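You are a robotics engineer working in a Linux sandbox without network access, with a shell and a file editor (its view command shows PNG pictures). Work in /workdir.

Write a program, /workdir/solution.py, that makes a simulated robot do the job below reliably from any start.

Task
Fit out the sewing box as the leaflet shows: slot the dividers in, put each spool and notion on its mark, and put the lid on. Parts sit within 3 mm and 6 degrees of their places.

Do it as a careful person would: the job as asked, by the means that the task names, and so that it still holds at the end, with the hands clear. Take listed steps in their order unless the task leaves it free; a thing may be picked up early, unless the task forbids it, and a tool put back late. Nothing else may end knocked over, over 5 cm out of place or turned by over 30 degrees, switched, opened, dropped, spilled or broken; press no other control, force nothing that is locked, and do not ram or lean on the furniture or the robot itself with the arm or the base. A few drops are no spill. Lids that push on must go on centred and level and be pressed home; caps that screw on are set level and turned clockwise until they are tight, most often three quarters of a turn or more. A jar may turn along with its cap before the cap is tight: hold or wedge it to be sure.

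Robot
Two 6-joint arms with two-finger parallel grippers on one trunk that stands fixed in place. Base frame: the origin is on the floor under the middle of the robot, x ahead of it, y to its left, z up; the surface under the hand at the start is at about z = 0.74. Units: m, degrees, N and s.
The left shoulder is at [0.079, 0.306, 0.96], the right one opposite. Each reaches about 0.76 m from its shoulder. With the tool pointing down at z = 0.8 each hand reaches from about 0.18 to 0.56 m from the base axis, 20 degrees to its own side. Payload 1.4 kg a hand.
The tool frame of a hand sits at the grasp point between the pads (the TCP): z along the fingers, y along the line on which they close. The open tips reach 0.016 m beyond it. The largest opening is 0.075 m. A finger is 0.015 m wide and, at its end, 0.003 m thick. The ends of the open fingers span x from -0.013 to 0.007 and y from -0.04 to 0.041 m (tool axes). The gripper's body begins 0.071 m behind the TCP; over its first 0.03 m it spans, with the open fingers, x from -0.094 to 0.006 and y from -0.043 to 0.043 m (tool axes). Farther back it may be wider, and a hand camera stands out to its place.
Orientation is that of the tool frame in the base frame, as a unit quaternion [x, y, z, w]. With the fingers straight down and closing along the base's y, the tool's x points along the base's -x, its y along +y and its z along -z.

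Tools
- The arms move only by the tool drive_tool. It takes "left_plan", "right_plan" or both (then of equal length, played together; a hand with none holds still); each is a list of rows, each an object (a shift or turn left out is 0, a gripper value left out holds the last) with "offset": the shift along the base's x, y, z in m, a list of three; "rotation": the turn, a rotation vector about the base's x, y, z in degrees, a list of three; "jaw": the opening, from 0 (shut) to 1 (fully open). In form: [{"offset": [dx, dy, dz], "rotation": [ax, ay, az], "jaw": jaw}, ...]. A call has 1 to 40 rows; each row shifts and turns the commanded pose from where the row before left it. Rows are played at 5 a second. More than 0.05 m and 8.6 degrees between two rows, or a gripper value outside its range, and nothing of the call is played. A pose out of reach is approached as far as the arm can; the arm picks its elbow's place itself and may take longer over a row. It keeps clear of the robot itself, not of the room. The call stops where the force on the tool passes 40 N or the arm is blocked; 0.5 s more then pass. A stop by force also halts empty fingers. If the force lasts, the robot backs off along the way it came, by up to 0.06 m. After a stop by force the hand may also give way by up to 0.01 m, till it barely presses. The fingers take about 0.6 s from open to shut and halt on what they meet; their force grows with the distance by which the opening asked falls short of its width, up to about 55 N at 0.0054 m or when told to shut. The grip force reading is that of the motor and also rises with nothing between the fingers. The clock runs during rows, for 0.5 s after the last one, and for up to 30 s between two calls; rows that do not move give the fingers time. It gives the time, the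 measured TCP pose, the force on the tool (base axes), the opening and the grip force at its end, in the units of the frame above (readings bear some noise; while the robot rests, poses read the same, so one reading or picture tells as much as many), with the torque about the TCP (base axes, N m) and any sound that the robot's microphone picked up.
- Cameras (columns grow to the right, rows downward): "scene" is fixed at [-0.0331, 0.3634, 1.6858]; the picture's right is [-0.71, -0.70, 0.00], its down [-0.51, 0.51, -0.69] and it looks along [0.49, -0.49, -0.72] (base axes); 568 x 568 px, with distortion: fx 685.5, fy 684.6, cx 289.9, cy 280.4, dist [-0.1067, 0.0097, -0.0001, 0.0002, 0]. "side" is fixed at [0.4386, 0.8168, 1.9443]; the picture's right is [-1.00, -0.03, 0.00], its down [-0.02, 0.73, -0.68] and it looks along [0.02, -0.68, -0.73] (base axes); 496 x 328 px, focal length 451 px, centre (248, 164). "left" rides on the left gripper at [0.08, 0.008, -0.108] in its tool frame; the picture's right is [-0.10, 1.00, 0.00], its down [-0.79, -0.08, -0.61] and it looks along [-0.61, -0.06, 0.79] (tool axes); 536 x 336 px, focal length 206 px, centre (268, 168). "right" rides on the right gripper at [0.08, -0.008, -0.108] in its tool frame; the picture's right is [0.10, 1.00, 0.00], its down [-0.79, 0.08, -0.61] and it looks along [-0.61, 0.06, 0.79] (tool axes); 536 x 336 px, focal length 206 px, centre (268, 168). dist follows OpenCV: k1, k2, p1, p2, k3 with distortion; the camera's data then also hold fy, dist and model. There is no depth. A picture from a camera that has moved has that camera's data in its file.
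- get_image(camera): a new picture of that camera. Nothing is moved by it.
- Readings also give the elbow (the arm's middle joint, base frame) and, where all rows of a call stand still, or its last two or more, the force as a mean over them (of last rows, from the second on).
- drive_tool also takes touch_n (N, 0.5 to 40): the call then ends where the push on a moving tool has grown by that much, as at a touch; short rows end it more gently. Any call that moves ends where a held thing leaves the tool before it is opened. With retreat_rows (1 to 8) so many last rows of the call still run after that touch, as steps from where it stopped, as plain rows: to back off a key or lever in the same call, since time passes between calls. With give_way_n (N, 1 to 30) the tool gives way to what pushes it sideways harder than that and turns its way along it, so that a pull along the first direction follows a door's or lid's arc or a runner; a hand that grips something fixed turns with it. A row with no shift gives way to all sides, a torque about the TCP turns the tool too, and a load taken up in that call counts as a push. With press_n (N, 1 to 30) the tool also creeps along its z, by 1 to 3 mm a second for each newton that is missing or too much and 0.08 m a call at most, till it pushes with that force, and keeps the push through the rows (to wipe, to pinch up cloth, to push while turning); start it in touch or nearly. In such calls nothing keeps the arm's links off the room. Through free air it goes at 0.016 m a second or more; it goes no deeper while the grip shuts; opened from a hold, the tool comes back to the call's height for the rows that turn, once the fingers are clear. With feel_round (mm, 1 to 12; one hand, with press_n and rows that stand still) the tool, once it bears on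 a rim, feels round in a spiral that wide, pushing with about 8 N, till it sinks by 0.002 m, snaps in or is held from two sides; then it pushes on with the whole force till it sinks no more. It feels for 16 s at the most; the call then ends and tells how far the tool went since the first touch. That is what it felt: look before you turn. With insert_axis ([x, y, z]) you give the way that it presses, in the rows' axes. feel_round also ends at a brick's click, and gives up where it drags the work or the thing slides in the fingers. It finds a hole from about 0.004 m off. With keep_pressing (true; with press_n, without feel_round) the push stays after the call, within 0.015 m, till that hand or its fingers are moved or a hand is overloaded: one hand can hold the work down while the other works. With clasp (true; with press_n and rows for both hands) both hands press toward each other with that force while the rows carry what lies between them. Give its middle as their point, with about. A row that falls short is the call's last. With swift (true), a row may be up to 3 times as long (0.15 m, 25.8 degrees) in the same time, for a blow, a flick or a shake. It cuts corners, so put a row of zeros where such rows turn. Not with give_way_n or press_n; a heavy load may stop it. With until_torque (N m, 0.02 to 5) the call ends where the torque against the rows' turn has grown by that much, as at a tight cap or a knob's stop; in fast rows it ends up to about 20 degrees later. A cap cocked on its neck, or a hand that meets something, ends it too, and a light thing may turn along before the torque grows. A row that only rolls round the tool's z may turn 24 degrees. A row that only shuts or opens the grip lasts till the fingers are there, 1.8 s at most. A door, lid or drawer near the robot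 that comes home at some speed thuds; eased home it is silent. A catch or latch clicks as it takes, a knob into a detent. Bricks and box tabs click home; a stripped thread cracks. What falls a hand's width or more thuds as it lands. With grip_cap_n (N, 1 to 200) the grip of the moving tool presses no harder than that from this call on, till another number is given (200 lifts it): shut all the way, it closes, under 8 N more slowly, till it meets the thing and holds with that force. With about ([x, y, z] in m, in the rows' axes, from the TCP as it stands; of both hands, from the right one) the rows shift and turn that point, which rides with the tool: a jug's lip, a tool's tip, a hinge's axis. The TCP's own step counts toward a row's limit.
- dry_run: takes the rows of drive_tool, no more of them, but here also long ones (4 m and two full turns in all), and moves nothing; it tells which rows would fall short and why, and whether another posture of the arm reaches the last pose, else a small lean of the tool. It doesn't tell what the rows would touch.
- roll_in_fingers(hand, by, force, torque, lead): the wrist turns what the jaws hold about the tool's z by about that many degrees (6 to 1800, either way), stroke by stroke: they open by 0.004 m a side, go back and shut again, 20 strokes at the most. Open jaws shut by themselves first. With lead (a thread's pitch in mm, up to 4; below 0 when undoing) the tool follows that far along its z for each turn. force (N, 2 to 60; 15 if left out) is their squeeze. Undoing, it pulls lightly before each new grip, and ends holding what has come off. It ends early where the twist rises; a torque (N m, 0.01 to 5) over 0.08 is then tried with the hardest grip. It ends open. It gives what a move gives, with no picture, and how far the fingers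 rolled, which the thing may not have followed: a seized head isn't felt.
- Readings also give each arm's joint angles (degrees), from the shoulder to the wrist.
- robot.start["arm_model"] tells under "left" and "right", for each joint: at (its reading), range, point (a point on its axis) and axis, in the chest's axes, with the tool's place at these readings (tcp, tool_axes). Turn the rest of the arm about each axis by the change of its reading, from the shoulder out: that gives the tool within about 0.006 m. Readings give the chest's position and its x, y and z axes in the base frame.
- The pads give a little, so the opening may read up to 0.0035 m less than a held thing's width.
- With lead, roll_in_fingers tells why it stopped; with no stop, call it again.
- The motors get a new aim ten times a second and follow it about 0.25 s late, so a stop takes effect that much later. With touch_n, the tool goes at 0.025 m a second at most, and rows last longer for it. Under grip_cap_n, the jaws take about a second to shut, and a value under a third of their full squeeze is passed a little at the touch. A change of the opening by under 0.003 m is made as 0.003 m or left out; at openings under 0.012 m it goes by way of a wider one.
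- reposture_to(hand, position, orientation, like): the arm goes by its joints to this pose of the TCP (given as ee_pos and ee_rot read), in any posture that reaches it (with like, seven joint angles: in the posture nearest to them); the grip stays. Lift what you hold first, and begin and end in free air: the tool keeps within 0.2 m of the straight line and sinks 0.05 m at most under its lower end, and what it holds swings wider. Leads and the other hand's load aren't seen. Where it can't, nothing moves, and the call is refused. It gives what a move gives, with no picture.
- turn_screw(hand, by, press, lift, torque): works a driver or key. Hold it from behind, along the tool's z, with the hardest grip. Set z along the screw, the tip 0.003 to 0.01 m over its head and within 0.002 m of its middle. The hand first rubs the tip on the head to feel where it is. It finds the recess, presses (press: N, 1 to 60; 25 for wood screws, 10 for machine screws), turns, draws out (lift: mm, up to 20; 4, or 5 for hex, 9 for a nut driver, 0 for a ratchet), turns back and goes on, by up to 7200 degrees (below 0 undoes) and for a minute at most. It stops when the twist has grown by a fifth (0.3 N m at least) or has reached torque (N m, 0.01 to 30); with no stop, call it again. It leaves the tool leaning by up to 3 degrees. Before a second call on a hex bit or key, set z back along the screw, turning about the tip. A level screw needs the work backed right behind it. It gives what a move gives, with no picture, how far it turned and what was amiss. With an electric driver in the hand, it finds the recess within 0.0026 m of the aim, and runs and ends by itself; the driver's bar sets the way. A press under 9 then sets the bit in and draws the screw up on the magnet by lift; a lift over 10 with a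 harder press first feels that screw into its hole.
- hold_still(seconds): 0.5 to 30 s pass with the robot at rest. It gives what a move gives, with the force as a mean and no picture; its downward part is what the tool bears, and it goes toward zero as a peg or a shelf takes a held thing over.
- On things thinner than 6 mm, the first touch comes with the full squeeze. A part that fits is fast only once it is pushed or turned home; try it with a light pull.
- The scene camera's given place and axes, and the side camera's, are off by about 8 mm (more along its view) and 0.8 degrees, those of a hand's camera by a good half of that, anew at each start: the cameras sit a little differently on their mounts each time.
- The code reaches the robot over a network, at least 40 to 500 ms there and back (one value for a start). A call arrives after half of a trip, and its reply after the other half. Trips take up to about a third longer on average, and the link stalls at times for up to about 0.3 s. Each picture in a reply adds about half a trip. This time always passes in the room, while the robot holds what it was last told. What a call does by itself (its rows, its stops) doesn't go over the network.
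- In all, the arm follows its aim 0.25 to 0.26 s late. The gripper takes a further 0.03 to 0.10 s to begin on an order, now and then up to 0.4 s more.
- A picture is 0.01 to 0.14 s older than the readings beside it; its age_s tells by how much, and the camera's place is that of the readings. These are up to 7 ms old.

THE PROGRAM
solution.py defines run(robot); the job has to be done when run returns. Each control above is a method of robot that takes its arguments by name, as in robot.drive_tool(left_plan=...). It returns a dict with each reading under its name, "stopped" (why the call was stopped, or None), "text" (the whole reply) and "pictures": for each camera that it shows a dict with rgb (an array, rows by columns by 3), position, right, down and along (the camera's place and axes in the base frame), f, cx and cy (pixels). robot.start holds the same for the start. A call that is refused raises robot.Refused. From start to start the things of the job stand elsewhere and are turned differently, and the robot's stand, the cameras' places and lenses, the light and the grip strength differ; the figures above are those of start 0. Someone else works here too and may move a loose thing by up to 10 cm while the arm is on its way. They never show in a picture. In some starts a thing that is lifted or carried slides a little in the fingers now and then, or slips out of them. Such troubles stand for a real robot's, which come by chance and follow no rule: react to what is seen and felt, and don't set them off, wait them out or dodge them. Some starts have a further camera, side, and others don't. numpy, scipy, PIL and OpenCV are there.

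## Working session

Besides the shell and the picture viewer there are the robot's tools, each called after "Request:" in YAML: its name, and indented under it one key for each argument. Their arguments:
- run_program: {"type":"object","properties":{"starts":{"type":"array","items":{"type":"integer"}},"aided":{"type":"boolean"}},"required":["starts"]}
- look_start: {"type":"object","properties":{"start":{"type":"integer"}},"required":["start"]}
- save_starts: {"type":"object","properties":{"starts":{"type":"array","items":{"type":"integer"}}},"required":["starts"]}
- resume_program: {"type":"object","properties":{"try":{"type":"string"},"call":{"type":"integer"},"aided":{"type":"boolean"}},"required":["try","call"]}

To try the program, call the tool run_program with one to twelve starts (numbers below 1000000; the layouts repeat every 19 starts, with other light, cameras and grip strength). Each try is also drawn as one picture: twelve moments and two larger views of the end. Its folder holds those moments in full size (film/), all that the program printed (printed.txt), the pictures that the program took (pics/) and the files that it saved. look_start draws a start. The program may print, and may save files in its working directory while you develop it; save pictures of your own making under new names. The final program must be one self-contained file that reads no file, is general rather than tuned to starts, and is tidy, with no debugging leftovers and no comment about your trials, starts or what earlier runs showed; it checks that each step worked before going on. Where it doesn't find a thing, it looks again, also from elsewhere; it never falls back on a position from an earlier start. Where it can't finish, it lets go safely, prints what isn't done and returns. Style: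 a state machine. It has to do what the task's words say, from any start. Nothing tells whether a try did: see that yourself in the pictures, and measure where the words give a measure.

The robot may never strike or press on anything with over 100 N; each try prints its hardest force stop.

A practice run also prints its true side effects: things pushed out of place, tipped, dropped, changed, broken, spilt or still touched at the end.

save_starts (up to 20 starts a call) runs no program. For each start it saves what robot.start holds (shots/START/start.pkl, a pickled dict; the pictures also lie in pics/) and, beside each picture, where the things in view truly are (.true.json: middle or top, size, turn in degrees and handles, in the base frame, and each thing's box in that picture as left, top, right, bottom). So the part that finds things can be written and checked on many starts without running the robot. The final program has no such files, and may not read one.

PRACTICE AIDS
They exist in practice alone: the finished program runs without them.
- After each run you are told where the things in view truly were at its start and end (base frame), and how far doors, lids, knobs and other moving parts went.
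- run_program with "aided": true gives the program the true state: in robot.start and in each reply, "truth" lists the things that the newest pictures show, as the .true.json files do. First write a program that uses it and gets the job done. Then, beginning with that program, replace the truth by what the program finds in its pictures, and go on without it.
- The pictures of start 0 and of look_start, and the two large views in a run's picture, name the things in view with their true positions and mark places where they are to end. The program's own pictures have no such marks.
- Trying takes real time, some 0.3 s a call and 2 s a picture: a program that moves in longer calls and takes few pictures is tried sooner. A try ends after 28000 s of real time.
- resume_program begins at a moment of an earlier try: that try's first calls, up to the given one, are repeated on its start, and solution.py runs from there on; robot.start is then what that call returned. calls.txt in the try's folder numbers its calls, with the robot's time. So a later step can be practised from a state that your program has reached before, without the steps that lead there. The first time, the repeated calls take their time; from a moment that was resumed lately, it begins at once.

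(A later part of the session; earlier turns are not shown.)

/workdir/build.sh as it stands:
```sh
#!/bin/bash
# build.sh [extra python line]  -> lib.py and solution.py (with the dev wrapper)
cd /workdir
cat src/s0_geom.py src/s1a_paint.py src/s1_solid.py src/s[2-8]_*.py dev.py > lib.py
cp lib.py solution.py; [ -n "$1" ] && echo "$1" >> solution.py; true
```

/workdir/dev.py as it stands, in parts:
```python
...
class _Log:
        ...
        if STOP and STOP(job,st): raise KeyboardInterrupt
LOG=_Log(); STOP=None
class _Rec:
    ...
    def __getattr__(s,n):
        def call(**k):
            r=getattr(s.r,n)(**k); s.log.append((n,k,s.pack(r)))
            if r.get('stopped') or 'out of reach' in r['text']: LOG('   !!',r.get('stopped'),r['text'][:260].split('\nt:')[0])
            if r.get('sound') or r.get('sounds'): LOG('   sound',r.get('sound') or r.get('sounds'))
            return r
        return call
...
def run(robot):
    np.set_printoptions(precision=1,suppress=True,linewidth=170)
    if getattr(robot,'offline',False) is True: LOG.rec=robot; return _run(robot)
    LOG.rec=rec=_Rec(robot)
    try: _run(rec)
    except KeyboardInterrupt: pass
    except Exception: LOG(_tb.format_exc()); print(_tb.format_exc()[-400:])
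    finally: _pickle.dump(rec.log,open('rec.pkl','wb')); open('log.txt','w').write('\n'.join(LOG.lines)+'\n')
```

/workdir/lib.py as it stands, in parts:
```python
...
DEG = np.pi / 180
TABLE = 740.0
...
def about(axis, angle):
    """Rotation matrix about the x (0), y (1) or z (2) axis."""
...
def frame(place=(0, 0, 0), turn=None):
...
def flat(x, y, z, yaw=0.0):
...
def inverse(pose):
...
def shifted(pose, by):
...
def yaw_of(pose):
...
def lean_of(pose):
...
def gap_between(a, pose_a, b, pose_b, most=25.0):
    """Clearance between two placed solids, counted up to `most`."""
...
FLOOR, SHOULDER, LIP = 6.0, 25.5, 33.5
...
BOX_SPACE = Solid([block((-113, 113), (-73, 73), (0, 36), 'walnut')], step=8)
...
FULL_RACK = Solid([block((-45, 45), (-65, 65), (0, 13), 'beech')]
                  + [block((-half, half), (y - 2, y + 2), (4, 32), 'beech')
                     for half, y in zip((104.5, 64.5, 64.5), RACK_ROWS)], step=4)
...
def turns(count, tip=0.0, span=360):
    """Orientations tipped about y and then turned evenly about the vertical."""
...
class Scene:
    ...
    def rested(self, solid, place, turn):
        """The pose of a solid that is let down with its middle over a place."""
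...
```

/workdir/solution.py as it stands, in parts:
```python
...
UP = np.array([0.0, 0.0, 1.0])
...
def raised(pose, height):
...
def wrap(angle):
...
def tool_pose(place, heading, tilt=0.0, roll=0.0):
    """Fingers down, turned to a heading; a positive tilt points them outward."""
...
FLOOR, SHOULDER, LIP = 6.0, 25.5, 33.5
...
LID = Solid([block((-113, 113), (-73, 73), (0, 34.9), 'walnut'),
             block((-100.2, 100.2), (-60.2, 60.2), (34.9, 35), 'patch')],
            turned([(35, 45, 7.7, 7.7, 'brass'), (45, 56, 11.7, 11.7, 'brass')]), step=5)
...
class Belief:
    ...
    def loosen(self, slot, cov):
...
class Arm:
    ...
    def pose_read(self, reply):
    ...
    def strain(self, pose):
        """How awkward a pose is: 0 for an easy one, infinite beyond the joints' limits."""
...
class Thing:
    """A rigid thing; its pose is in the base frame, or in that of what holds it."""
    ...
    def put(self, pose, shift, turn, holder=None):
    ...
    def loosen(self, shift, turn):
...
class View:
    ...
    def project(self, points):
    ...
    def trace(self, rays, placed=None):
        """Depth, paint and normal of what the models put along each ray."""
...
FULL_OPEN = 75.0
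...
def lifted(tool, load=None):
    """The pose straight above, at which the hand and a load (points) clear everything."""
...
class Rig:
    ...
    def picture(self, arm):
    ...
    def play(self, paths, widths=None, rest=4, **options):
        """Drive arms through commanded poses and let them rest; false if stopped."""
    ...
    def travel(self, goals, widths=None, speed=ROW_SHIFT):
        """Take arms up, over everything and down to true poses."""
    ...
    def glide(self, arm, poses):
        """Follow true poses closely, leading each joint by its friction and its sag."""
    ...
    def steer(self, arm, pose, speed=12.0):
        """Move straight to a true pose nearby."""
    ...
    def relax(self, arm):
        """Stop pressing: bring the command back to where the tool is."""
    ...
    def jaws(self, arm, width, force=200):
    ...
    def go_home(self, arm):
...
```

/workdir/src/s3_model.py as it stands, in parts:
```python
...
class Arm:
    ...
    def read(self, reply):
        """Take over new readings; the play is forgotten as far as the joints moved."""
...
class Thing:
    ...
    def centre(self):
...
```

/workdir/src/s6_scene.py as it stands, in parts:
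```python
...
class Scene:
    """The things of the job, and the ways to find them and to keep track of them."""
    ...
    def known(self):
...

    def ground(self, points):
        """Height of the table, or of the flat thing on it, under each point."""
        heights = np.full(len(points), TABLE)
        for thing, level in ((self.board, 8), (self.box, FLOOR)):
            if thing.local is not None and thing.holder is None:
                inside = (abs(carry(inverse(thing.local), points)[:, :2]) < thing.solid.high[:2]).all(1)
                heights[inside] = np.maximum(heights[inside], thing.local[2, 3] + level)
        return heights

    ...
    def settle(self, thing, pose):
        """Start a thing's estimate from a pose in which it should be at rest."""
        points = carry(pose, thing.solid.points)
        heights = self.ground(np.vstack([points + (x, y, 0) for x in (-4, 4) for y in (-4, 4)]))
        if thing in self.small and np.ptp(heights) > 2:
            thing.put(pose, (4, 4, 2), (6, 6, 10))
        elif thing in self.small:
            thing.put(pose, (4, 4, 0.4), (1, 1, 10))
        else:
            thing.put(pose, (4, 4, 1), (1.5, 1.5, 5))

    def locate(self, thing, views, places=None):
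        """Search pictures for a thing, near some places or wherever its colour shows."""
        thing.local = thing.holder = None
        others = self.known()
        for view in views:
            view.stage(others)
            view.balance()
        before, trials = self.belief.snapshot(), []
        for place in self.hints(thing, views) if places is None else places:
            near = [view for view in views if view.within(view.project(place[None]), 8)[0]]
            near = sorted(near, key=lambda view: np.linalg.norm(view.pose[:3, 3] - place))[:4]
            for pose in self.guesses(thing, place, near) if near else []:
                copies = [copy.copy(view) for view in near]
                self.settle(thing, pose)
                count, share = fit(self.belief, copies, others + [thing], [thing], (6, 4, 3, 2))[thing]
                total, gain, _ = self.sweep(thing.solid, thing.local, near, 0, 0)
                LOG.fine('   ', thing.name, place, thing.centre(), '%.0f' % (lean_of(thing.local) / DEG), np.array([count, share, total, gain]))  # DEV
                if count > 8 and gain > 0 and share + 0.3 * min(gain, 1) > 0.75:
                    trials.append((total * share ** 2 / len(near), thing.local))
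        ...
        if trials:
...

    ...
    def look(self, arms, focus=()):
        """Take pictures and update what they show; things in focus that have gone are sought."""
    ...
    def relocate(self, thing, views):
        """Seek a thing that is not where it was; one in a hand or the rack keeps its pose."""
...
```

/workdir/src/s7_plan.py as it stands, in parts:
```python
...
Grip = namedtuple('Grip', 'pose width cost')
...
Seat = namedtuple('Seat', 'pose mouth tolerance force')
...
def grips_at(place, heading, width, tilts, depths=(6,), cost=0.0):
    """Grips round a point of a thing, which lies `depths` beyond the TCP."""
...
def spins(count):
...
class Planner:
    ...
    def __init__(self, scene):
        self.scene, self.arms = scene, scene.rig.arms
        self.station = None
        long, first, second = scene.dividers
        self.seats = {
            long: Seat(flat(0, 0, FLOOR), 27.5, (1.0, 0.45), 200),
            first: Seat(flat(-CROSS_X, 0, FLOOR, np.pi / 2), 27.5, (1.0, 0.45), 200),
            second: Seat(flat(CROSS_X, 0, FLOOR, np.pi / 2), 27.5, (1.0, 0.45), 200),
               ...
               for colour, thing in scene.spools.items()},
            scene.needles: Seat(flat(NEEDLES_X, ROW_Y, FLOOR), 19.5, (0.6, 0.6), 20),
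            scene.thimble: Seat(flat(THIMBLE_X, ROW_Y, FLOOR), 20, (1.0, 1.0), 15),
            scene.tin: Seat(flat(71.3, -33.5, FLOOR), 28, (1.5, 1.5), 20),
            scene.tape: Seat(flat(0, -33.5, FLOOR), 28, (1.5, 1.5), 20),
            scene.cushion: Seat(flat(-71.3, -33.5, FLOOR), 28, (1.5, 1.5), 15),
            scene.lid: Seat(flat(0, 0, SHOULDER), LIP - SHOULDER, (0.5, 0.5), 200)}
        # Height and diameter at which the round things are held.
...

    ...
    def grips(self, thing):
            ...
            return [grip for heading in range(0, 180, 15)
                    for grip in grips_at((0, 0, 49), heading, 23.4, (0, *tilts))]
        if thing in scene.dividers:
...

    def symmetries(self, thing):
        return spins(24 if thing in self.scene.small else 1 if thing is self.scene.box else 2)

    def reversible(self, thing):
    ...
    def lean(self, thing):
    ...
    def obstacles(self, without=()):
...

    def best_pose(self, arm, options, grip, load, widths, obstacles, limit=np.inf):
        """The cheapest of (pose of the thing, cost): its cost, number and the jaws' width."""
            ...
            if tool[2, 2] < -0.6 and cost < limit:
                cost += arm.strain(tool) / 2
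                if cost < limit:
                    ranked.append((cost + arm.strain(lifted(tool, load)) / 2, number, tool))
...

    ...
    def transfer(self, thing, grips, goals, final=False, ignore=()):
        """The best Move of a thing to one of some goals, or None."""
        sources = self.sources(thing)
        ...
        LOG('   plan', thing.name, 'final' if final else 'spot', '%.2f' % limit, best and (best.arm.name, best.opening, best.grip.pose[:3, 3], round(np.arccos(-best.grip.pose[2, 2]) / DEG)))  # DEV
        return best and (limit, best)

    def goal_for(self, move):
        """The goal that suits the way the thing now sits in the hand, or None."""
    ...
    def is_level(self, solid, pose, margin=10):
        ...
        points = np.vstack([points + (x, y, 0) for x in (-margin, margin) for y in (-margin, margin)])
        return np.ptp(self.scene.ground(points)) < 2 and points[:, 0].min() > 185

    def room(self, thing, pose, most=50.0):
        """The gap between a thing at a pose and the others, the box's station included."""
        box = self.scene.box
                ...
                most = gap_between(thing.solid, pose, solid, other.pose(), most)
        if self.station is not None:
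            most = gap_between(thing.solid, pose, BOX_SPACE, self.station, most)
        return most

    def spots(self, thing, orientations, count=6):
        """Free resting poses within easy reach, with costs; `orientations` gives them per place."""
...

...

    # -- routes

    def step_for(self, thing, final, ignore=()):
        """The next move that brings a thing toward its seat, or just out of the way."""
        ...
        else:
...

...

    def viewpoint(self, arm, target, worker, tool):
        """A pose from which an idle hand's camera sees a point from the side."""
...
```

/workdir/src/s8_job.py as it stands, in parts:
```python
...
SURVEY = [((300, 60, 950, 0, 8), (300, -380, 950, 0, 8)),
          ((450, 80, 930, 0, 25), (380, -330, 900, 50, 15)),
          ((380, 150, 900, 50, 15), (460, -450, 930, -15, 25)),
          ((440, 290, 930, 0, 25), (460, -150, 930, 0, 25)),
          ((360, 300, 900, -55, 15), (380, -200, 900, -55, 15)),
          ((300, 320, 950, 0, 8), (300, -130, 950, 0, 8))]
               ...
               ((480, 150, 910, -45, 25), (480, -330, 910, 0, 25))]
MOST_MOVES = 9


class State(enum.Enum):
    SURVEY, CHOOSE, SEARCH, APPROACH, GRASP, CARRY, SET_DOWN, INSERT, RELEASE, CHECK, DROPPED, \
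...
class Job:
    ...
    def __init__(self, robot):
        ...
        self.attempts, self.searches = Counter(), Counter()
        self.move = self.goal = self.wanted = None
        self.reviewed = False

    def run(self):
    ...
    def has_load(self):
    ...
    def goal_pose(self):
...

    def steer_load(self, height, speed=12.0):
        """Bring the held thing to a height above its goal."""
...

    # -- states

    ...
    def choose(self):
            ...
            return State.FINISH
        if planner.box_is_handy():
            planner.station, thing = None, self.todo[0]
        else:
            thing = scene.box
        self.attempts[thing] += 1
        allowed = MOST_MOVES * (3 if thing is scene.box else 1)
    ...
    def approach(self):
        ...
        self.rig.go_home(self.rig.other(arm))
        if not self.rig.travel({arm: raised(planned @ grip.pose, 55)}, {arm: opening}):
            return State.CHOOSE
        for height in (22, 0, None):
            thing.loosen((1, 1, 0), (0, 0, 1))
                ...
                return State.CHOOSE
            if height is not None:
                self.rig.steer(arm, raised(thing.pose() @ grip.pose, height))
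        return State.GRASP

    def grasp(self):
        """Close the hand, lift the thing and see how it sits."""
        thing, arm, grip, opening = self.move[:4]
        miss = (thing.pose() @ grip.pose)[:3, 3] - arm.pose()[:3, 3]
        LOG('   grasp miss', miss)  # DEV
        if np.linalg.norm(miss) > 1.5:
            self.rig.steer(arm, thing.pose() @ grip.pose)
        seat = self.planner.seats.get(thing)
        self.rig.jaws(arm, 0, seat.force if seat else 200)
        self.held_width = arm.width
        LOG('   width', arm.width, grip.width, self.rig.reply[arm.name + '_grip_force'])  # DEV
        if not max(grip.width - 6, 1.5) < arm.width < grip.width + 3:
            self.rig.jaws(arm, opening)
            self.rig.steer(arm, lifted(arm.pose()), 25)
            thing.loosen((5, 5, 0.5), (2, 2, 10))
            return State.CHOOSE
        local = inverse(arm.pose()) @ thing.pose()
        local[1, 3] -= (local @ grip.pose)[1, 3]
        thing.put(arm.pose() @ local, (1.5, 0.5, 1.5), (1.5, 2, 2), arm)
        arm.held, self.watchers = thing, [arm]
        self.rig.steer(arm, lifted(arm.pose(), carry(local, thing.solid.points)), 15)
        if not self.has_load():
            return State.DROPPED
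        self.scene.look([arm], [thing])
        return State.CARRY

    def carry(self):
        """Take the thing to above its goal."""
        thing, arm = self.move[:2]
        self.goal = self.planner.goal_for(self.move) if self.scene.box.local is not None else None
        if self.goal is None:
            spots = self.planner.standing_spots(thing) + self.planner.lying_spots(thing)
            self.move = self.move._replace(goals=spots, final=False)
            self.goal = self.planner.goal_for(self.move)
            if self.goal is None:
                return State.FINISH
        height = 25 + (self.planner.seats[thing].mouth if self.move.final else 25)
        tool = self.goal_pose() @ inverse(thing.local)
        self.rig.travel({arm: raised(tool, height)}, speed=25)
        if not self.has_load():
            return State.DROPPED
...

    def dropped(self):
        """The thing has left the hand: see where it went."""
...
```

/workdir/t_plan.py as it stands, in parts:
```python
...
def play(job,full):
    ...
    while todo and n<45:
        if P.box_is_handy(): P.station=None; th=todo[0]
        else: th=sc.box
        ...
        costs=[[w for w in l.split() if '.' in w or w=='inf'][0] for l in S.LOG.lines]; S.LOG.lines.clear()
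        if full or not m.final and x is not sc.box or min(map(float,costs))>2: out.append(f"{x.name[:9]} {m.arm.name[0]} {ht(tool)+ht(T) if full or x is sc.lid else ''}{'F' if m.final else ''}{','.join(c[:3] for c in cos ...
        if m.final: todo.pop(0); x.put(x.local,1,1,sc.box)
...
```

```bash
cd /workdir; export OMP_NUM_THREADS=1 OPENBLAS_NUM_THREADS=1; cat > sub.py <<'E'
def sub(f,a,b):
    f='/workdir/src/'+f if not f.startswith('/') else f
    s=open(f).read(); assert s.count(a)==1,(f,a,s.count(a)); open(f,'w').write(s.replace(a,b))
def span(f,a,z,b):
    f='/workdir/src/'+f; s=open(f).read(); i=s.index(a); j=s.index(z,i) if z else len(s); open(f,'w').write(s[:i]+b+s[j:])
E
python - <<'E'
from sub import *
f='s7_plan.py'
sub(f,"        self.station = None\n        long,","        self.stations = []\n        long,")
sub(f,"grips_at((0, 0, 49), heading, 23.4, (0, *tilts))]","grips_at((0, 0, 50), heading, 23.4, (0, *tilts, 51, 57))]")
sub(f,"""        if self.station is not None:
            most = gap_between(thing.solid, pose, BOX_SPACE, self.station, most)
""","""        for station in self.stations:
            most = gap_between(thing.solid, pose, BOX_SPACE, station, most)
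""")
sub(f,"the box's station included","the box's stations included")
span(f,"    def spots(","    # -- routes",'''    def spots(self, thing, orientations, handy=320, count=6):
        """Free resting poses at a handy distance from a shoulder, with costs.

        `orientations` gives the ones that are wanted at a place.
        """
        goals, taken = [], []
        places = np.mgrid[225:530:20, -560:370:20].reshape(2, -1).T
        reach = np.min([np.linalg.norm(places - arm.shoulder[:2], axis=1) for arm in self.arms], 0)
        costs = (np.linalg.norm(places - thing.centre()[:2], axis=1) / 400
                 + np.maximum(abs(reach - handy) - 50, 0) / 80)
        for least, extra in ((40, 0), (22, 1)):
            for place, cost in sorted(zip(places, costs), key=lambda entry: entry[1]):
                if len(taken) == count or cost > 2.5:
                    break
                if all(np.linalg.norm(place - other) > 55 for other in taken):
                    poses = [self.scene.rested(thing.solid, place, turn) for turn in orientations(place)]
                    free = [pose for pose in poses
                            if self.is_level(thing.solid, pose) and self.room(thing, pose) > least]
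                    taken += [place] * bool(free)
                    goals += [(pose, cost + extra) for pose in free]
        return goals

    def standing_spots(self, thing):
        if thing not in self.scene.small:
            return self.spots(thing, lambda place: turns(12), 350)
        return [(pose @ spin, cost) for pose, cost in self.spots(thing, lambda place: turns(1))
                for spin in spins(12)]

    def lying_spots(self, thing):
        """Poses lying with the top toward a shoulder, from which the thing can be stood up."""
        def orientations(place):
            x, y = min((arm.shoulder[:2] - place for arm in self.arms), key=np.linalg.norm)
            return [about(2, np.arctan2(y, x) + yaw * DEG) @ about(1, np.pi / 2) @ about(2, np.pi)
                    for yaw in (-25, 0, 25)]

        grip, goals = self.righting_grips(thing)[-1], []
        for pose, cost in self.spots(thing, orientations, 410, 10):
            cost = min(self.best_pose(arm, [(pose, cost)], grip.pose, None, [grip.width + 16],
                                      self.obstacles([thing]))[0] for arm in self.arms)
            goals += [(pose @ spin, cost) for spin in spins(2) if cost < np.inf]
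        return goals

''')
sub(f,"    def symmetries(self, thing):",'''    def righting_grips(self, thing):
        """Slanted grips, with which a round thing can be taken lying and put down standing."""
        height, width = self.waists[thing]
        return grips_at((0, 0, height), 0, width, (-40, -50, -45), (6, 10, 13))

    def symmetries(self, thing):''')
span(f,"    def step_for(","    def viewpoint(",'''    def routes(self, thing, final):
        """Kinds of moves for a thing: (extra cost, grips, function that gives the goals, final)."""
        if thing in self.scene.small and self.lean(thing) > 45 * DEG:
            middle, length = thing.solid.middle, thing.solid.high[2]
            across = grips_at(middle, 0, self.waists[thing][1], (90, -90, 70, -70, 135, -135),
                              (6, 10, 12))
            endwise = [Grip(frame(middle, about(1, np.pi / 2) @ about(2, turn))
                            @ frame((0, 0, -depth)), length, 0.6 + depth / 20)
                       for turn in (-np.pi / 2, np.pi / 2) for depth in (6, 11)]
            return [(0, self.righting_grips(thing), self.standing_spots, False),
                    (2.5, across + endwise, self.lying_spots, False)]
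        return ([(0, self.grips(thing), self.seat_goals, True)] * final
                + [(2.5, self.grips(thing), self.standing_spots, False)])

    def seat_goals(self, thing):
        return [(self.seats[thing].pose @ spin, 0.0) for spin in self.symmetries(thing)]

    def step_for(self, thing, final, ignore=()):
        """The next move that brings a thing toward its seat, or just out of the way."""
        limit, best = np.inf, None
        for extra, grips, goals, into_box in self.routes(thing, final):
            if limit > extra + 0.5:
                cost, move = self.transfer(thing, grips, goals(thing), into_box, ignore)
                if cost + extra < limit:
                    limit, best = cost + extra, move
        return best

    def in_station(self, pose):
        return [thing for thing in (*self.scene.small, self.scene.lid, *self.scene.dividers)
                if thing.local is not None and thing.holder is None
                and gap_between(BOX_SPACE, pose, thing.solid, thing.pose()) < 18]

    def best_station(self, candidates):
        """The level one of (pose, cost) that has the least to clear away, in a list."""
        ranked = [(cost + len(self.in_station(pose)), k) for k, (pose, cost) in enumerate(candidates)
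                  if self.is_level(BOX_SPACE, pose, 9)]
        return [candidates[k][0] for _, k in sorted(ranked)[:1]]

    def work_station(self):
        """Where the box can stand within reach of both hands."""
        return self.best_station([(flat(x, y, TABLE, np.pi / 2), abs(x - 330) / 60 + (y / 50) ** 2)
                                  for x in range(280, 350, 5) for y in range(-60, 61, 15)])

    def halfway_station(self):
        """Where the box can be put down nearer, to be taken with another grip."""
        pose, rack = self.scene.box.pose(), self.scene.rack
        poses = [(shifted(pose, (-x, y, 0)), abs(x - 90) / 25 + abs(y) / 40)
                 for x in range(30, 131, 10) for y in (-40, -20, 0, 20, 40)]
        return self.best_station([(pose, cost) for pose, cost in poses if rack.local is None
                                  or gap_between(BOX_SPACE, pose, FULL_RACK, rack.pose()) > 12])

    def box_is_handy(self):
        pose = self.scene.box.pose()
        return (270 < pose[0, 3] < 375 and abs(pose[1, 3]) < 100 and lean_of(pose) < 1.5 * DEG
                and abs(pose[0, 0]) < 0.6)

    def box_move(self, ignore=()):
        """The box's move to the work station or, if that is awkward, to a nearer place."""
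        box, limit, best = self.scene.box, np.inf, None
        for extra, station in zip((0, 1), self.stations):
            goals = [(pose, abs(yaw_of(inverse(pose) @ box.pose())) / 3)
                     for pose in (station @ spin for spin in spins(2))]
            cost, move = self.transfer(box, self.grips(box), goals, ignore=ignore)
            if cost + extra < limit:
                limit, best = cost + extra, move
            if limit < 2.5:
                break
        return limit, best

    def move_for(self, thing):
        """The next move for a thing: its own, or that of something in its way."""
        scene = self.scene
        self.stations = self.work_station() if thing is scene.box else []
        if thing is scene.box:
            blocking = [other for station in self.stations for other in self.in_station(station)]
            if self.box_move(blocking)[0] > 2.5:
                self.stations += self.halfway_station()
            for station in self.stations:
                for other in self.in_station(station):
                    if move := self.step_for(other, False):
                        return move

        def plan(ignore=()):
            return self.box_move(ignore)[1] if thing is scene.box else self.step_for(thing, True, ignore)

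        if move := plan():
            return move
        loose = sorted((other for other in scene.small if other is not thing
                        and other.local is not None and other.holder is None),
                       key=lambda other: np.linalg.norm(other.centre() - thing.centre()))
        for others in [[other] for other in loose[:4]] + [loose[:3]]:
            if plan(others):
                for other in others:
                    if move := self.step_for(other, False):
                        return move
        return None

''')
sub(f,"        return best and (limit, best)\n","        return limit, best\n")
sub(f,'"""The best Move of a thing to one of some goals, or None."""','"""The cost of the best Move of a thing to one of some goals, and the Move or None."""')
E
sed -i 's/P.station=None; //' t_plan.py; sed -i 's/if full or not m.final and x is not sc.box or min(map(float,costs))>2:/if full or not m.final and (x is not sc.box or len(costs)>2) or min(map(float,costs))>2:/' t_plan.py
./build.sh;  (python t_plan.py -v 0; python t_plan.py 1 2 3 4 5 6 7 8) > v/o2.txt 2>&1 & python t_plan.py 9 10 11 12 13 14 15 16 17 18 > v/o1.txt 2>&1; wait; cat v/o2.txt v/o1.txt | cut -c1-420
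```

```text
0 1 1s NONE box
1 17 5s pin tin r 0.8,0.4 | measuring l 0.8,0.4 | pink spoo l 0.8,0.4
2 14 4s 
3 18 4s first sho r inf,2.4 | second sh l inf,2.2 | yellow sp l 2.5 | pink spoo l 1.7
4 17 5s yellow sp r 0.2,0.1 | first sho l inf,1.9 | second sh l F2.6 | blue spoo l 1.4
5 17 5s pink spoo l 0.3,0.3 | needle ca r 0.3,0.5 | first sho l inf,1.5
6 19 5s yellow sp r 0.5,0.2 | first sho l inf,2.1 | second sh l inf,1.9 | blue spoo l 1.6 | teal spoo l 1.7
7 17 5s pink spoo r 0.9,0.5 | first sho l inf,2.2 | second sh l inf,2.1
8 16 6s first sho l inf,1.8 | second sh l inf,1.5
9 18 8s pin tin r 3.9,0.3 | measuring l 3.9,0.2 | box r 3.9,3.9 | first sho l inf,1.4 | second sh l inf,1.3
10 16 5s measuring l 0.5,0.7 | blue spoo l 0.5,0.6
11 15 6s blue spoo r 0.9,0.5
12 18 6s pin tin l 3.8,0.3 | measuring r 3.8,0.4 | thimble r 3.8,0.6 | box r 3.8,3.8 | pink spoo l 1.7
13 1 2s NONE box
14 19 7s pincushio l inf,inf,inf,inf,inf,inf,inf,2.5,0.1 | pink spoo l 2.5,0.4 | thimble r 2.5,0.3 | box r 2.5,2.5 | first sho l inf,1.7 | second sh l inf,1.6
15 2 1s yellow sp l inf,0.4 | NONE box
16 19 7s needle ca l inf,inf,inf,inf,inf,inf,inf,0.1,4.6,1.9 | first sho l inf,1.6 | needle ca l 2.3 | pin tin r inf,0.6 | pin tin r 1.1
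17 19 5s measuring r 1.1,0.4 | first sho l inf,2.4 | second sh l inf,2.2 | pink spoo l 1.9 | teal spoo r 2.4 | lid r (641,-568 h-62 t51)(298,-3 h135 t51)F2.9
18 2 1s teal spoo r inf,0.2 | NONE box
```

```bash
cd /workdir; export OMP_NUM_THREADS=1 OPENBLAS_NUM_THREADS=1; python - <<'E'
from sub import *
sub('s6_scene.py','''    def ground(self, points):
        """Height of the table, or of the flat thing on it, under each point."""
        heights = np.full(len(points), TABLE)
        for thing, level in ((self.board, 8), (self.box, FLOOR)):
            if thing.local is not None and thing.holder is None:''','''    def ground(self, points, with_box=True):
        """Height of the table, of the board or of the box's floor under each point."""
        heights = np.full(len(points), TABLE)
        for thing, level in [(self.board, 8)] + [(self.box, FLOOR)] * with_box:
            if thing.local is not None and thing.holder is None:''')
sub('s7_plan.py',"np.ptp(self.scene.ground(points)) < 2","np.ptp(self.scene.ground(points, False)) < 2")
E
./build.sh;  (python t_plan.py -v 0; python t_plan.py 9 12 ) > v/o2.txt 2>&1 & python t_plan.py 13 14 15 18 > v/o1.txt 2>&1; wait; cat v/o2.txt v/o1.txt | cut -c1-420
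```

```text
0 18 4s box r (640,-203 h3 t44)(570,-203 h3 t44)inf,inf,1.5
   box r (483,-317 h93 t8)(236,-1 h90 t8)0.4,0.4
   long divi r (579,-40 h-0 t44)(305,-59 h90 t44)F1.6
   first sho l (608,2 h-0 t44)(415,200 h-0 t44)inf,2.3
   first sho l (470,200 h-0 t8)(330,-36 h-0 t8)F0.2
   second sh l (619,44 h-0 t44)(426,200 h-0 t44)inf,2.1
   second sh l (470,200 h-0 t8)(330,36 h-0 t8)F0.2
   yellow sp r (327,-293 h-1 t10)(271,15 h90 t10)F0.0
   pink spoo l (513,60 h-35 t20)(271,-14 h-90 t20)F0.1
   blue spoo l (414,-1 h-90 t40)(347,184 h60 t-50)1.8
   blue spoo l (344,181 h-30 t10)(271,-54 h-75 t10)F0.0
   teal spoo r (451,-135 h27 t10)(271,-89 h90 t10)F0.1
   needle ca r (407,-145 h30 t10)(271,86 h90 t10)F0.0
   thimble r (495,-99 h29 t20)(271,53 h90 t20)F0.7
   pin tin r (475,-491 h-25 t20)(337,70 h45 t20)F0.0
   measuring r (433,-307 h-16 t5)(337,-0 h-0 t10)F0.4
   pincushio l (424,62 h-23 t3)(338,-71 h-0 t-0)F0.7
   lid r (629,-526 h-30 t51)(303,-4 h60 t51)F1.3
9 20 9s pin tin r 3.9,0.3 | measuring l 3.9,0.2 | pink spoo l 3.9,0.4 | thimble l 3.9,0.7 | box r 3.9,3.9,0.7 | blue spoo r inf,0.7
12 20 9s pin tin l 3.8,0.3 | measuring r 3.8,0.4 | thimble l 3.8,0.6 | yellow sp r 3.8,0.6 | box r 3.8,3.8,0.3 | pink spoo l 1.6
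13 19 6s box r inf,inf,1.4 | first sho l inf,2.5 | second sh l inf,2.3 | yellow sp l 1.5 | teal spoo l 1.7
14 21 11s pincushio l 2.5,0.1 | pink spoo l 2.5,0.4 | thimble r 2.5,0.3 | pin tin r 2.5,0.3 | box r 2.5,2.5,0.5 | box r 2.2,2.2 | first sho l inf,1.7 | second sh l inf,1.6
15 19 7s yellow sp l inf,0.4 | box r inf,inf,1.0 | box r 2.6,2.6 | first sho l inf,2.3 | second sh l inf,2.1 | blue spoo l 1.4
18 19 7s teal spoo r inf,0.2 | box r inf,inf,1.2 | first sho l inf,2.0 | second sh l inf,1.8 | yellow sp l 2.9
```

```bash
cd /workdir; export OMP_NUM_THREADS=1 OPENBLAS_NUM_THREADS=1; python - <<'E'
from sub import *
f='s7_plan.py'
sub(f,"        self.stations = []\n        long,","        self.stations = []\n        self.failures = []\n        long,")
sub(f,"                cost += arm.strain(tool) / 2\n","                cost += arm.strain(tool) / 2 + self.mistrust(arm, tool)\n")
sub(f,"    def best_pose(",'''    def mistrust(self, arm, tool):
        """A cost for tool poses like those at which something has gone wrong."""
        return sum(arm is other and np.linalg.norm(tool[:3, 3] - pose[:3, 3]) < 20
                   and np.trace(tool[:3, :3].T @ pose[:3, :3]) > 2.95 for other, pose in self.failures)

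    def best_pose(''')
for t in ('tin: Seat(flat(71.3','tape: Seat(flat(0','cushion: Seat(flat(-71.3'):
    sub(f,t+", -33.5, FLOOR), 28, (1.5, 1.5)",t+", -33.5, FLOOR), 28, (2.0, 2.0)")
sub(f,"(1.0, 0.45), 200),\n            first","(1.0, 0.6), 200),\n            first")
sub(f,"27.5, (1.0, 0.45), 200),\n            second","27.5, (1.0, 0.6), 200),\n            second")
sub(f,"(1.0, 0.45)","(1.0, 0.6)")
sub(f,"(0.5, 0.5), 200)","(0.7, 0.7), 200)")
sub(f,"19.5, (0.6, 0.6)","19.5, (0.8, 0.8)")
f='s6_scene.py'
span(f,"        heights = self.ground(np.vstack([points + (x, y, 0) for x in (-4, 4)","    def locate(",'''        points = np.vstack([points + (x, y, 0) for x in (-4, 4) for y in (-4, 4)])
        level = np.ptp(self.ground(points, thing is not self.box)) < 2
        if thing in self.small:
            doubt = ((4, 4, 0.4), (1, 1, 10)) if level else ((4, 4, 2), (6, 6, 10))
        elif thing in self.dividers:
            doubt = (4, 4, 0.5), (1, 1, 5)
        else:
            doubt = ((4, 4, 0.2), (0.2, 0.2, 5)) if level else ((4, 4, 2), (2.5, 2.5, 5))
        thing.put(pose, *doubt)

''')
sub(f,"(Thing(name, solid, belief, 'beech', flats)"[1:],"Thing(name, solid, belief, 'beech', flats + turns(18, span=180))")
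f='s8_job.py'
sub(f,'''    SURVEY, CHOOSE, SEARCH, APPROACH, GRASP, CARRY, SET_DOWN, INSERT, RELEASE, CHECK, DROPPED, \\
        PRESS, FINISH, DONE = range(14)''','''    (SURVEY, CHOOSE, SEARCH, APPROACH, GRASP, CARRY, SET_DOWN, LINE_UP, INSERT, LOWER, RELEASE,
     CHECK, DROPPED, REVIEW, PRESS, FINISH, DONE) = range(17)''')
sub(f,'''        self.move = self.goal = self.wanted = None
        self.reviewed = False
''','''        self.move = self.goal = self.origin = self.held_width = None
        self.wanted, self.watchers = [], []
        self.tries = 0
        self.reviewed = False
''')
span(f,"    def steer_load(","    # -- states",'''    def load_at(self, height, step=np.eye(4)):
        """The tool's pose with the held thing at a height above its goal, and a step aside."""
        return raised(self.goal_pose() @ step, height) @ inverse(self.move.thing.local)

    def steer_load(self, height, speed=12.0):
        return self.rig.steer(self.move.arm, self.load_at(height), speed)

    def offsets(self, thing, goal):
        """How far the corners or the middle of a thing's foot are from their places at a goal."""
        if thing in self.scene.small:
            foot = carry(inverse(goal), np.r_[carry(goal, thing.solid.middle)[:2],
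                                              carry(goal, thing.solid.points)[:, 2].min()])[None]
        else:
            foot = np.array([(-1, -1, 0), (-1, 1, 0), (1, -1, 0), (1, 1, 0)]) * thing.solid.high
        return (carry(thing.pose(), foot) - carry(goal, foot)) @ about(2, yaw_of(goal))

    def load_offsets(self):
        return self.offsets(self.move.thing, self.goal_pose())

    def is_centred(self, tolerance):
        return (abs(self.load_offsets()[:, :2]) < tolerance).all()

    def centre_load(self, height, tolerance):
        """Steer the held thing over its goal until the joint readings agree."""
        for _ in range(4):
            if not self.steer_load(height) or self.is_centred(tolerance):
                break
        LOG('   centred', self.load_offsets()[[0, -1]].ravel())  # DEV

    def watch(self, touched=False):
        """Look at the held thing and the box; gives the next state if either is lost or has moved."""
        thing, arm = self.move[:2]
        box, before = self.scene.box, self.scene.box.pose()
        if not self.has_load():
            return State.DROPPED
        thing.loosen((0.5, 0.1, 0.7) if touched else (0.3, 0.1, 0.5), (0.2, 2 if touched else 0.7, 0.2))
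        if not self.move.final:
            self.scene.look(self.watchers, [thing])
            return None
        if touched:
            box.loosen((1, 1, 0), (0, 0, 0.5))
        self.scene.look(self.watchers, (thing, box))
        if box.local is not None and np.linalg.norm(box.pose()[:3, 3] - before[:3, 3]) < 15:
            LOG('   seen', self.load_offsets()[[0, -1]].ravel(), arm.force)  # DEV
            return None
        self.rig.steer(arm, raised(arm.pose(), 70), 25)
        if box.local is None:
            self.scene.relocate(box, [self.rig.picture(watcher) for watcher in self.watchers])
        return State.CARRY

    def try_again(self):
        """Lift the held thing off its seat; after many tries it is put aside instead."""
        thing, arm = self.move[:2]
        self.tries += 1
        self.rig.relax(arm)
        self.steer_load(self.planner.seats[thing].mouth + 6)
        self.scene.box.loosen((1, 1, 0), (0, 0, 0.5))
        if self.tries < MOST_TRIES:
            return State.LINE_UP
        self.planner.failures.append((arm, self.load_at(0)))
        self.move = self.move._replace(goals=[])
        return State.CARRY

    def is_seated(self, thing, slack=0.0):
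        """Whether a thing is seen to be at its place in the box."""
        if thing not in self.scene.known() or self.scene.box.local is None:
            return False
        pose = inverse(self.scene.box.pose() @ self.planner.seats[thing].pose) @ thing.pose()
        shift = carry(pose, thing.solid.middle) - thing.solid.middle
        lean = lean_of(pose)
        if self.planner.reversible(thing):
            lean = min(lean, np.pi - lean)
        LOG('   misfit', thing.name, shift, '%.1f deg' % (lean / DEG), '%.1f' % (wrap(2 * yaw_of(pose)) / 2 / DEG))  # DEV
        if thing in self.scene.small:
            return np.linalg.norm(shift) < 1.8 + slack and lean < (4 + 2 * slack) * DEG
        highest = shift[2] + abs(pose[2, :2]) @ thing.solid.high[:2]
        return (np.linalg.norm(shift) < 2.2 + slack / 2 and highest < 1.8 + slack and lean < 5 * DEG
                and abs(pose[0, 1]) < 3 * DEG)

''')
sub(f,"MOST_MOVES = 9\n","MOST_MOVES = 9\nMOST_TRIES = 6\nPRESS_FORCE = 25\n")
sub(f,'''        if planner.box_is_handy():
            planner.station, thing = None, self.todo[0]
        else:
            thing = scene.box
''','''        thing = self.todo[0] if planner.box_is_handy() else scene.box
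        if thing is scene.lid and not self.reviewed:
            return State.REVIEW
''')
sub(f,'''        if not self.rig.travel({arm: raised(planned @ grip.pose, 55)}, {arm: opening}):
            return State.CHOOSE
''','''        if not self.rig.travel({arm: raised(planned @ grip.pose, 55)}, {arm: opening}):
            return self.back_off(planned @ grip.pose)
''')
sub(f,'''            if height is not None:
                self.rig.steer(arm, raised(thing.pose() @ grip.pose, height))
''','''            if height is not None and not self.rig.steer(arm, raised(thing.pose() @ grip.pose, height)):
                return self.back_off(planned @ grip.pose)
''')
sub(f,"    def try_again(",'''    def back_off(self, tool):
        """Give up a grasp and remember that it failed."""
        arm = self.move.arm
        self.planner.failures.append((arm, tool))
        self.rig.steer(arm, lifted(arm.pose()), 25)
        return State.CHOOSE

    def try_again(''')
span(f,"    def grasp(","    def dropped(",'''    def grasp(self):
        """Close the hand, lift the thing and see how it sits."""
        thing, arm, grip, opening = self.move[:4]
        self.origin, self.tries = thing.pose(), 0
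        tool = self.origin @ grip.pose
        for _ in range(3):
            if np.linalg.norm(tool[:3, 3] - arm.pose()[:3, 3]) > 1.3:
                self.rig.steer(arm, tool)
        LOG('   grasp miss', tool[:3, 3] - arm.pose()[:3, 3])  # DEV
        seat = self.planner.seats.get(thing)
        self.rig.jaws(arm, 0, seat.force if seat else 200)
        self.held_width = arm.width
        LOG('   width', arm.width, grip.width, self.rig.reply[arm.name + '_grip_force'])  # DEV
        if not max(grip.width - 6, 1.5) < arm.width < grip.width + 3:
            self.rig.jaws(arm, opening)
            thing.loosen((5, 5, 0.5), (2, 2, 10))
            return self.back_off(tool)
        local = inverse(arm.pose()) @ thing.pose()
        local[1, 3] -= (local @ grip.pose)[1, 3]
        thing.put(arm.pose() @ local, (1.5, 0.5, 1.5), (1.5, 2, 2), arm)
        arm.held, self.watchers = thing, [arm]
        self.rig.steer(arm, raised(arm.pose(), 30), 8)
        if self.has_load():
            self.rig.steer(arm, lifted(arm.pose(), carry(local, thing.solid.points)), 20)
        if not self.has_load():
            return State.DROPPED
        self.scene.look([arm], [thing])
        return State.CARRY

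    def carry(self):
        """Take the thing to above its goal, or to a free spot if that cannot be reached."""
        thing, arm = self.move[:2]
        scene, planner, other = self.scene, self.planner, self.rig.other(arm)
        self.rig.go_home(other)
        self.watchers = [arm]
        self.goal = planner.goal_for(self.move) if scene.box.local is not None else None
        if self.goal is None:
            self.move = self.move._replace(goals=planner.spare_spots(thing), final=False)
            self.goal = planner.goal_for(self.move)
        if self.goal is None or self.tries > MOST_TRIES + 3:
            self.move, self.goal = self.move._replace(final=False), self.origin
        height = 25 + (planner.seats[thing].mouth if self.move.final else 20)
        arrived = self.rig.travel({arm: self.load_at(height)}, speed=25)
        if not self.has_load():
            return State.DROPPED
        if not arrived and self.goal is not self.origin:
            planner.failures.append((arm, self.load_at(0)))
            self.tries += 1
            return State.CARRY
        thing.loosen((1.5, 0.2, 1.5), (0.3, 2, 0.3))
        if self.move.final and thing not in scene.small:
            pose = planner.viewpoint(other, self.goal_pose()[:3, 3] + 20 * UP, arm, self.load_at(0))
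            if pose is not None and self.rig.travel({other: pose}, {other: FULL_OPEN}):
                self.watchers = [arm, other]
        return State.LINE_UP if self.move.final else State.SET_DOWN

    def set_down(self):
        """Lower the thing onto a free spot."""
        for height in (10, -2):
            if trouble := self.watch():
                return trouble
            self.steer_load(height, 8)
        if self.load_offsets()[:, 2].max() > 1:
            self.steer_load(-3)
        return State.RELEASE

    def line_up(self):
        """Bring the thing exactly over its seat."""
        seat = self.planner.seats[self.move.thing]
        for step in range(5):
            if trouble := self.watch():
                return trouble
            if self.is_centred(np.array(seat.tolerance) * (1.2 + step / 4)) \\
                    and self.load_offsets()[:, 2].max() < seat.mouth + 9:
                break
            self.centre_load(seat.mouth + 5, seat.tolerance)
        return State.INSERT

    def insert(self):
        """Let the thing down into the mouth of its seat, circling a little to find the way."""
        thing, arm = self.move[:2]
        seat = self.planner.seats[thing]
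        if thing in self.scene.small:
            sway = np.array([0.7, 0.7, 0]) * min(self.tries, 3)
        else:
            sway = np.array([1.5 if thing is self.scene.lid else 0.6, 1.5, 1 / thing.solid.high[0]])
            sway *= 1 + min(self.tries, 3) / 3
        shares = np.linspace(0, 1, 36 if sway.any() else 6)[1:, None]
        swings = sway * np.sin(np.pi * shares) ** 0.5 * np.sin(2 * np.pi * shares * (3, 4, 2.5))
        self.rig.glide(arm, [self.load_at(seat.mouth + 2 - 12 * share, flat(x, y, 0, yaw))
                             for (share,), (x, y, yaw) in zip(shares, swings)])
        if trouble := self.watch(True):
            return trouble
        return State.LOWER if self.load_offsets()[:, 2].max() < seat.mouth - 3 else self.try_again()

    def lower(self):
        """Take the thing all the way down."""
        thing = self.move.thing
        for depth in (2, 3, 6, 12):
            if thing in self.scene.small and not (depth > 2 and self.is_centred(1.2)):
                self.centre_load(3, 0.6)
            self.steer_load(-depth, 6)
            if trouble := self.watch(True):
                return trouble
            if self.load_offsets()[:, 2].mean() < 1.3 and self.is_centred(0.9 + depth / 4):
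                return State.RELEASE
        return State.RELEASE if thing is self.scene.lid else self.try_again()

    def release(self):
        """Let go and draw the hand back."""
        thing, arm, grip = self.move[:3]
        self.rig.relax(arm)
        pose = thing.pose()
        self.rig.jaws(arm, grip.width + (6 if self.move.final else 14))
        arm.held = None
        if not self.move.final:
            self.scene.settle(thing, self.scene.rested(thing.solid, thing.centre(), self.goal[:3, :3]))
        elif thing is self.scene.lid:
            thing.put(pose, 1, 1, self.scene.box)
        else:
            middle = carry(pose, thing.solid.middle) - carry(self.goal_pose(), thing.solid.middle)
            thing.put(shifted(self.goal_pose(), middle * (1, 1, 0)), (1, 1, 0.5), (1.5, 1.5, 1), self.scene.box)
        self.rig.steer(arm, raised(arm.pose(), 20), 5)
        self.rig.steer(arm, raised(arm.pose(), 30))
        self.rig.jaws(arm, FULL_OPEN)
        return State.PRESS if self.move.final and thing is self.scene.lid else State.CHECK

    def press(self):
        """Press the lid home with the shut fingers on its knob."""
        lid, arm = self.move[:2]
        self.scene.look(self.watchers, [lid])
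        tool = None if lid.local is None else self.planner.pressing_pose(arm, lid)
        if tool is None or self.offsets(lid, self.goal_pose())[:, 2].max() > LIP - SHOULDER - 2:
            return State.CHECK
        self.rig.go_home(self.rig.other(arm))
        if self.rig.travel({arm: raised(tool, 15)}, {arm: 0}):
            for _ in range(2):
                self.rig.steer(arm, raised(tool, 3), 6)
            self.rig.play({arm: []}, rest=20, press_n=PRESS_FORCE)
            LOG('   pressed', arm.pose()[:3, 3] - tool[:3, 3], arm.force, self.rig.reply['text'][-200:])  # DEV
            arm.aim = arm.pose_read(self.rig.reply)
            self.rig.steer(arm, raised(tool, 40))
        self.rig.jaws(arm, FULL_OPEN)
        other = self.rig.other(arm)
        pose = self.planner.viewpoint(other, self.goal_pose()[:3, 3] + 20 * UP, arm, arm.pose())
        self.watchers = [arm] + [other] * (pose is not None and self.rig.travel({other: pose}))
        lid.loosen((0.5, 0.5, 2), (1, 1, 0.5))
        return State.CHECK

    def check(self):
        """See where the thing has come to rest."""
        thing, box = self.move.thing, self.scene.box
        box.loosen((0.5, 0.5, 0), (0, 0, 0.3))
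        self.scene.look(self.watchers, (thing, box) if self.move.final else (thing,))
        if self.move.final and self.is_seated(thing, 0.2 * min(self.attempts[thing] - 1, 3)):
            self.todo.remove(thing)
        return State.CHOOSE

    def review(self):
        """Look over everything in the box once more before the lid goes on."""
        scene, arm = self.scene, self.rig.right
        parts = [thing for thing in self.planner.seats if thing is not scene.lid]
        self.rig.go_home(self.rig.left)
        for thing in parts:
            thing.loosen((0.7, 0.7, 0.2), 0.5)
        for heading in (0, 70):
            if scene.box.local is not None and self.rig.travel(
                    {arm: tool_pose(scene.box.pose()[:3, 3] + 95 * UP, heading * DEG)}, {arm: FULL_OPEN}):
                scene.look([arm], [scene.box])
        self.todo = [thing for thing in parts if not self.is_seated(thing, 0.8)] + [scene.lid]
        self.reviewed = len(self.todo) == 1
        return State.CHOOSE

''')
f='s7_plan.py'
sub(f,"    # -- routes",'''    def spare_spots(self, thing):
        lying = self.lying_spots(thing) if thing in self.scene.small else []
        return self.standing_spots(thing) + [(pose, cost + 2) for pose, cost in lying]

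    # -- routes''')
sub(f,"    def viewpoint(",'''    def pressing_pose(self, arm, lid):
        """The pose in which the shut fingers stand upright on the lid's knob."""
        top = carry(lid.pose(), LID.high[2] * UP) + 16 * UP
        poses = [(tool_pose(top, heading * DEG), 0.0) for heading in range(-90, 91, 15)]
        _, number, _ = self.best_pose(arm, poses, np.eye(4), None, [0], self.obstacles([lid]))
        return None if number is None else poses[number][0]

    def viewpoint(''')
s=open('/workdir/dev.py').read()
s=s.replace("r['text'][:260].split('\\nt:')[0])","[l[:150] for l in r['text'].split('\\n') if not l.startswith(('left_','right_','chest','t:','left joints','right joints'))])")
s=s.replace("""            if r.get('sound') or r.get('sounds'): LOG('   sound',r.get('sound') or r.get('sounds'))
""","""            else:
                x=[l[:150] for l in r['text'].split('\\n') if not l.startswith(('left_','right_','chest','t:','left joints','right joints','taken'))]
                if x: LOG('   !!',x)
""")
s=s.replace("LOG=_Log(); STOP=None","""LOG=_Log(); STOP=None; _DRAW={}
_look=Scene.look
def _drawlook(s,arms,focus=()):
    V=_look(s,arms,focus); n=len(LOG.rec.log)-len(V)
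    for i,v in enumerate(V):
        P=[np.c_[v.project(carry(v.placed[k][1],e['local'])),np.where(e['weight']==0,0,np.where(abs(e['miss'])<.8,1,2))] for k,e in v.matched.items() if k in v.placed]
        _DRAW[n+i]=np.vstack(P).astype(np.float32) if P else None
    return V
Scene.look=_drawlook""")
s=s.replace("finally: _pickle.dump(rec.log,open('rec.pkl','wb'));","finally: _pickle.dump(_DRAW,open('draw.pkl','wb')); _pickle.dump(rec.log,open('rec.pkl','wb'));")
open('/workdir/dev.py','w').write(s)
E
./build.sh; python -m pyflakes solution.py 2>&1 | head; python -c "import solution"
```

```text
python3.13: No module named pyflakes
```

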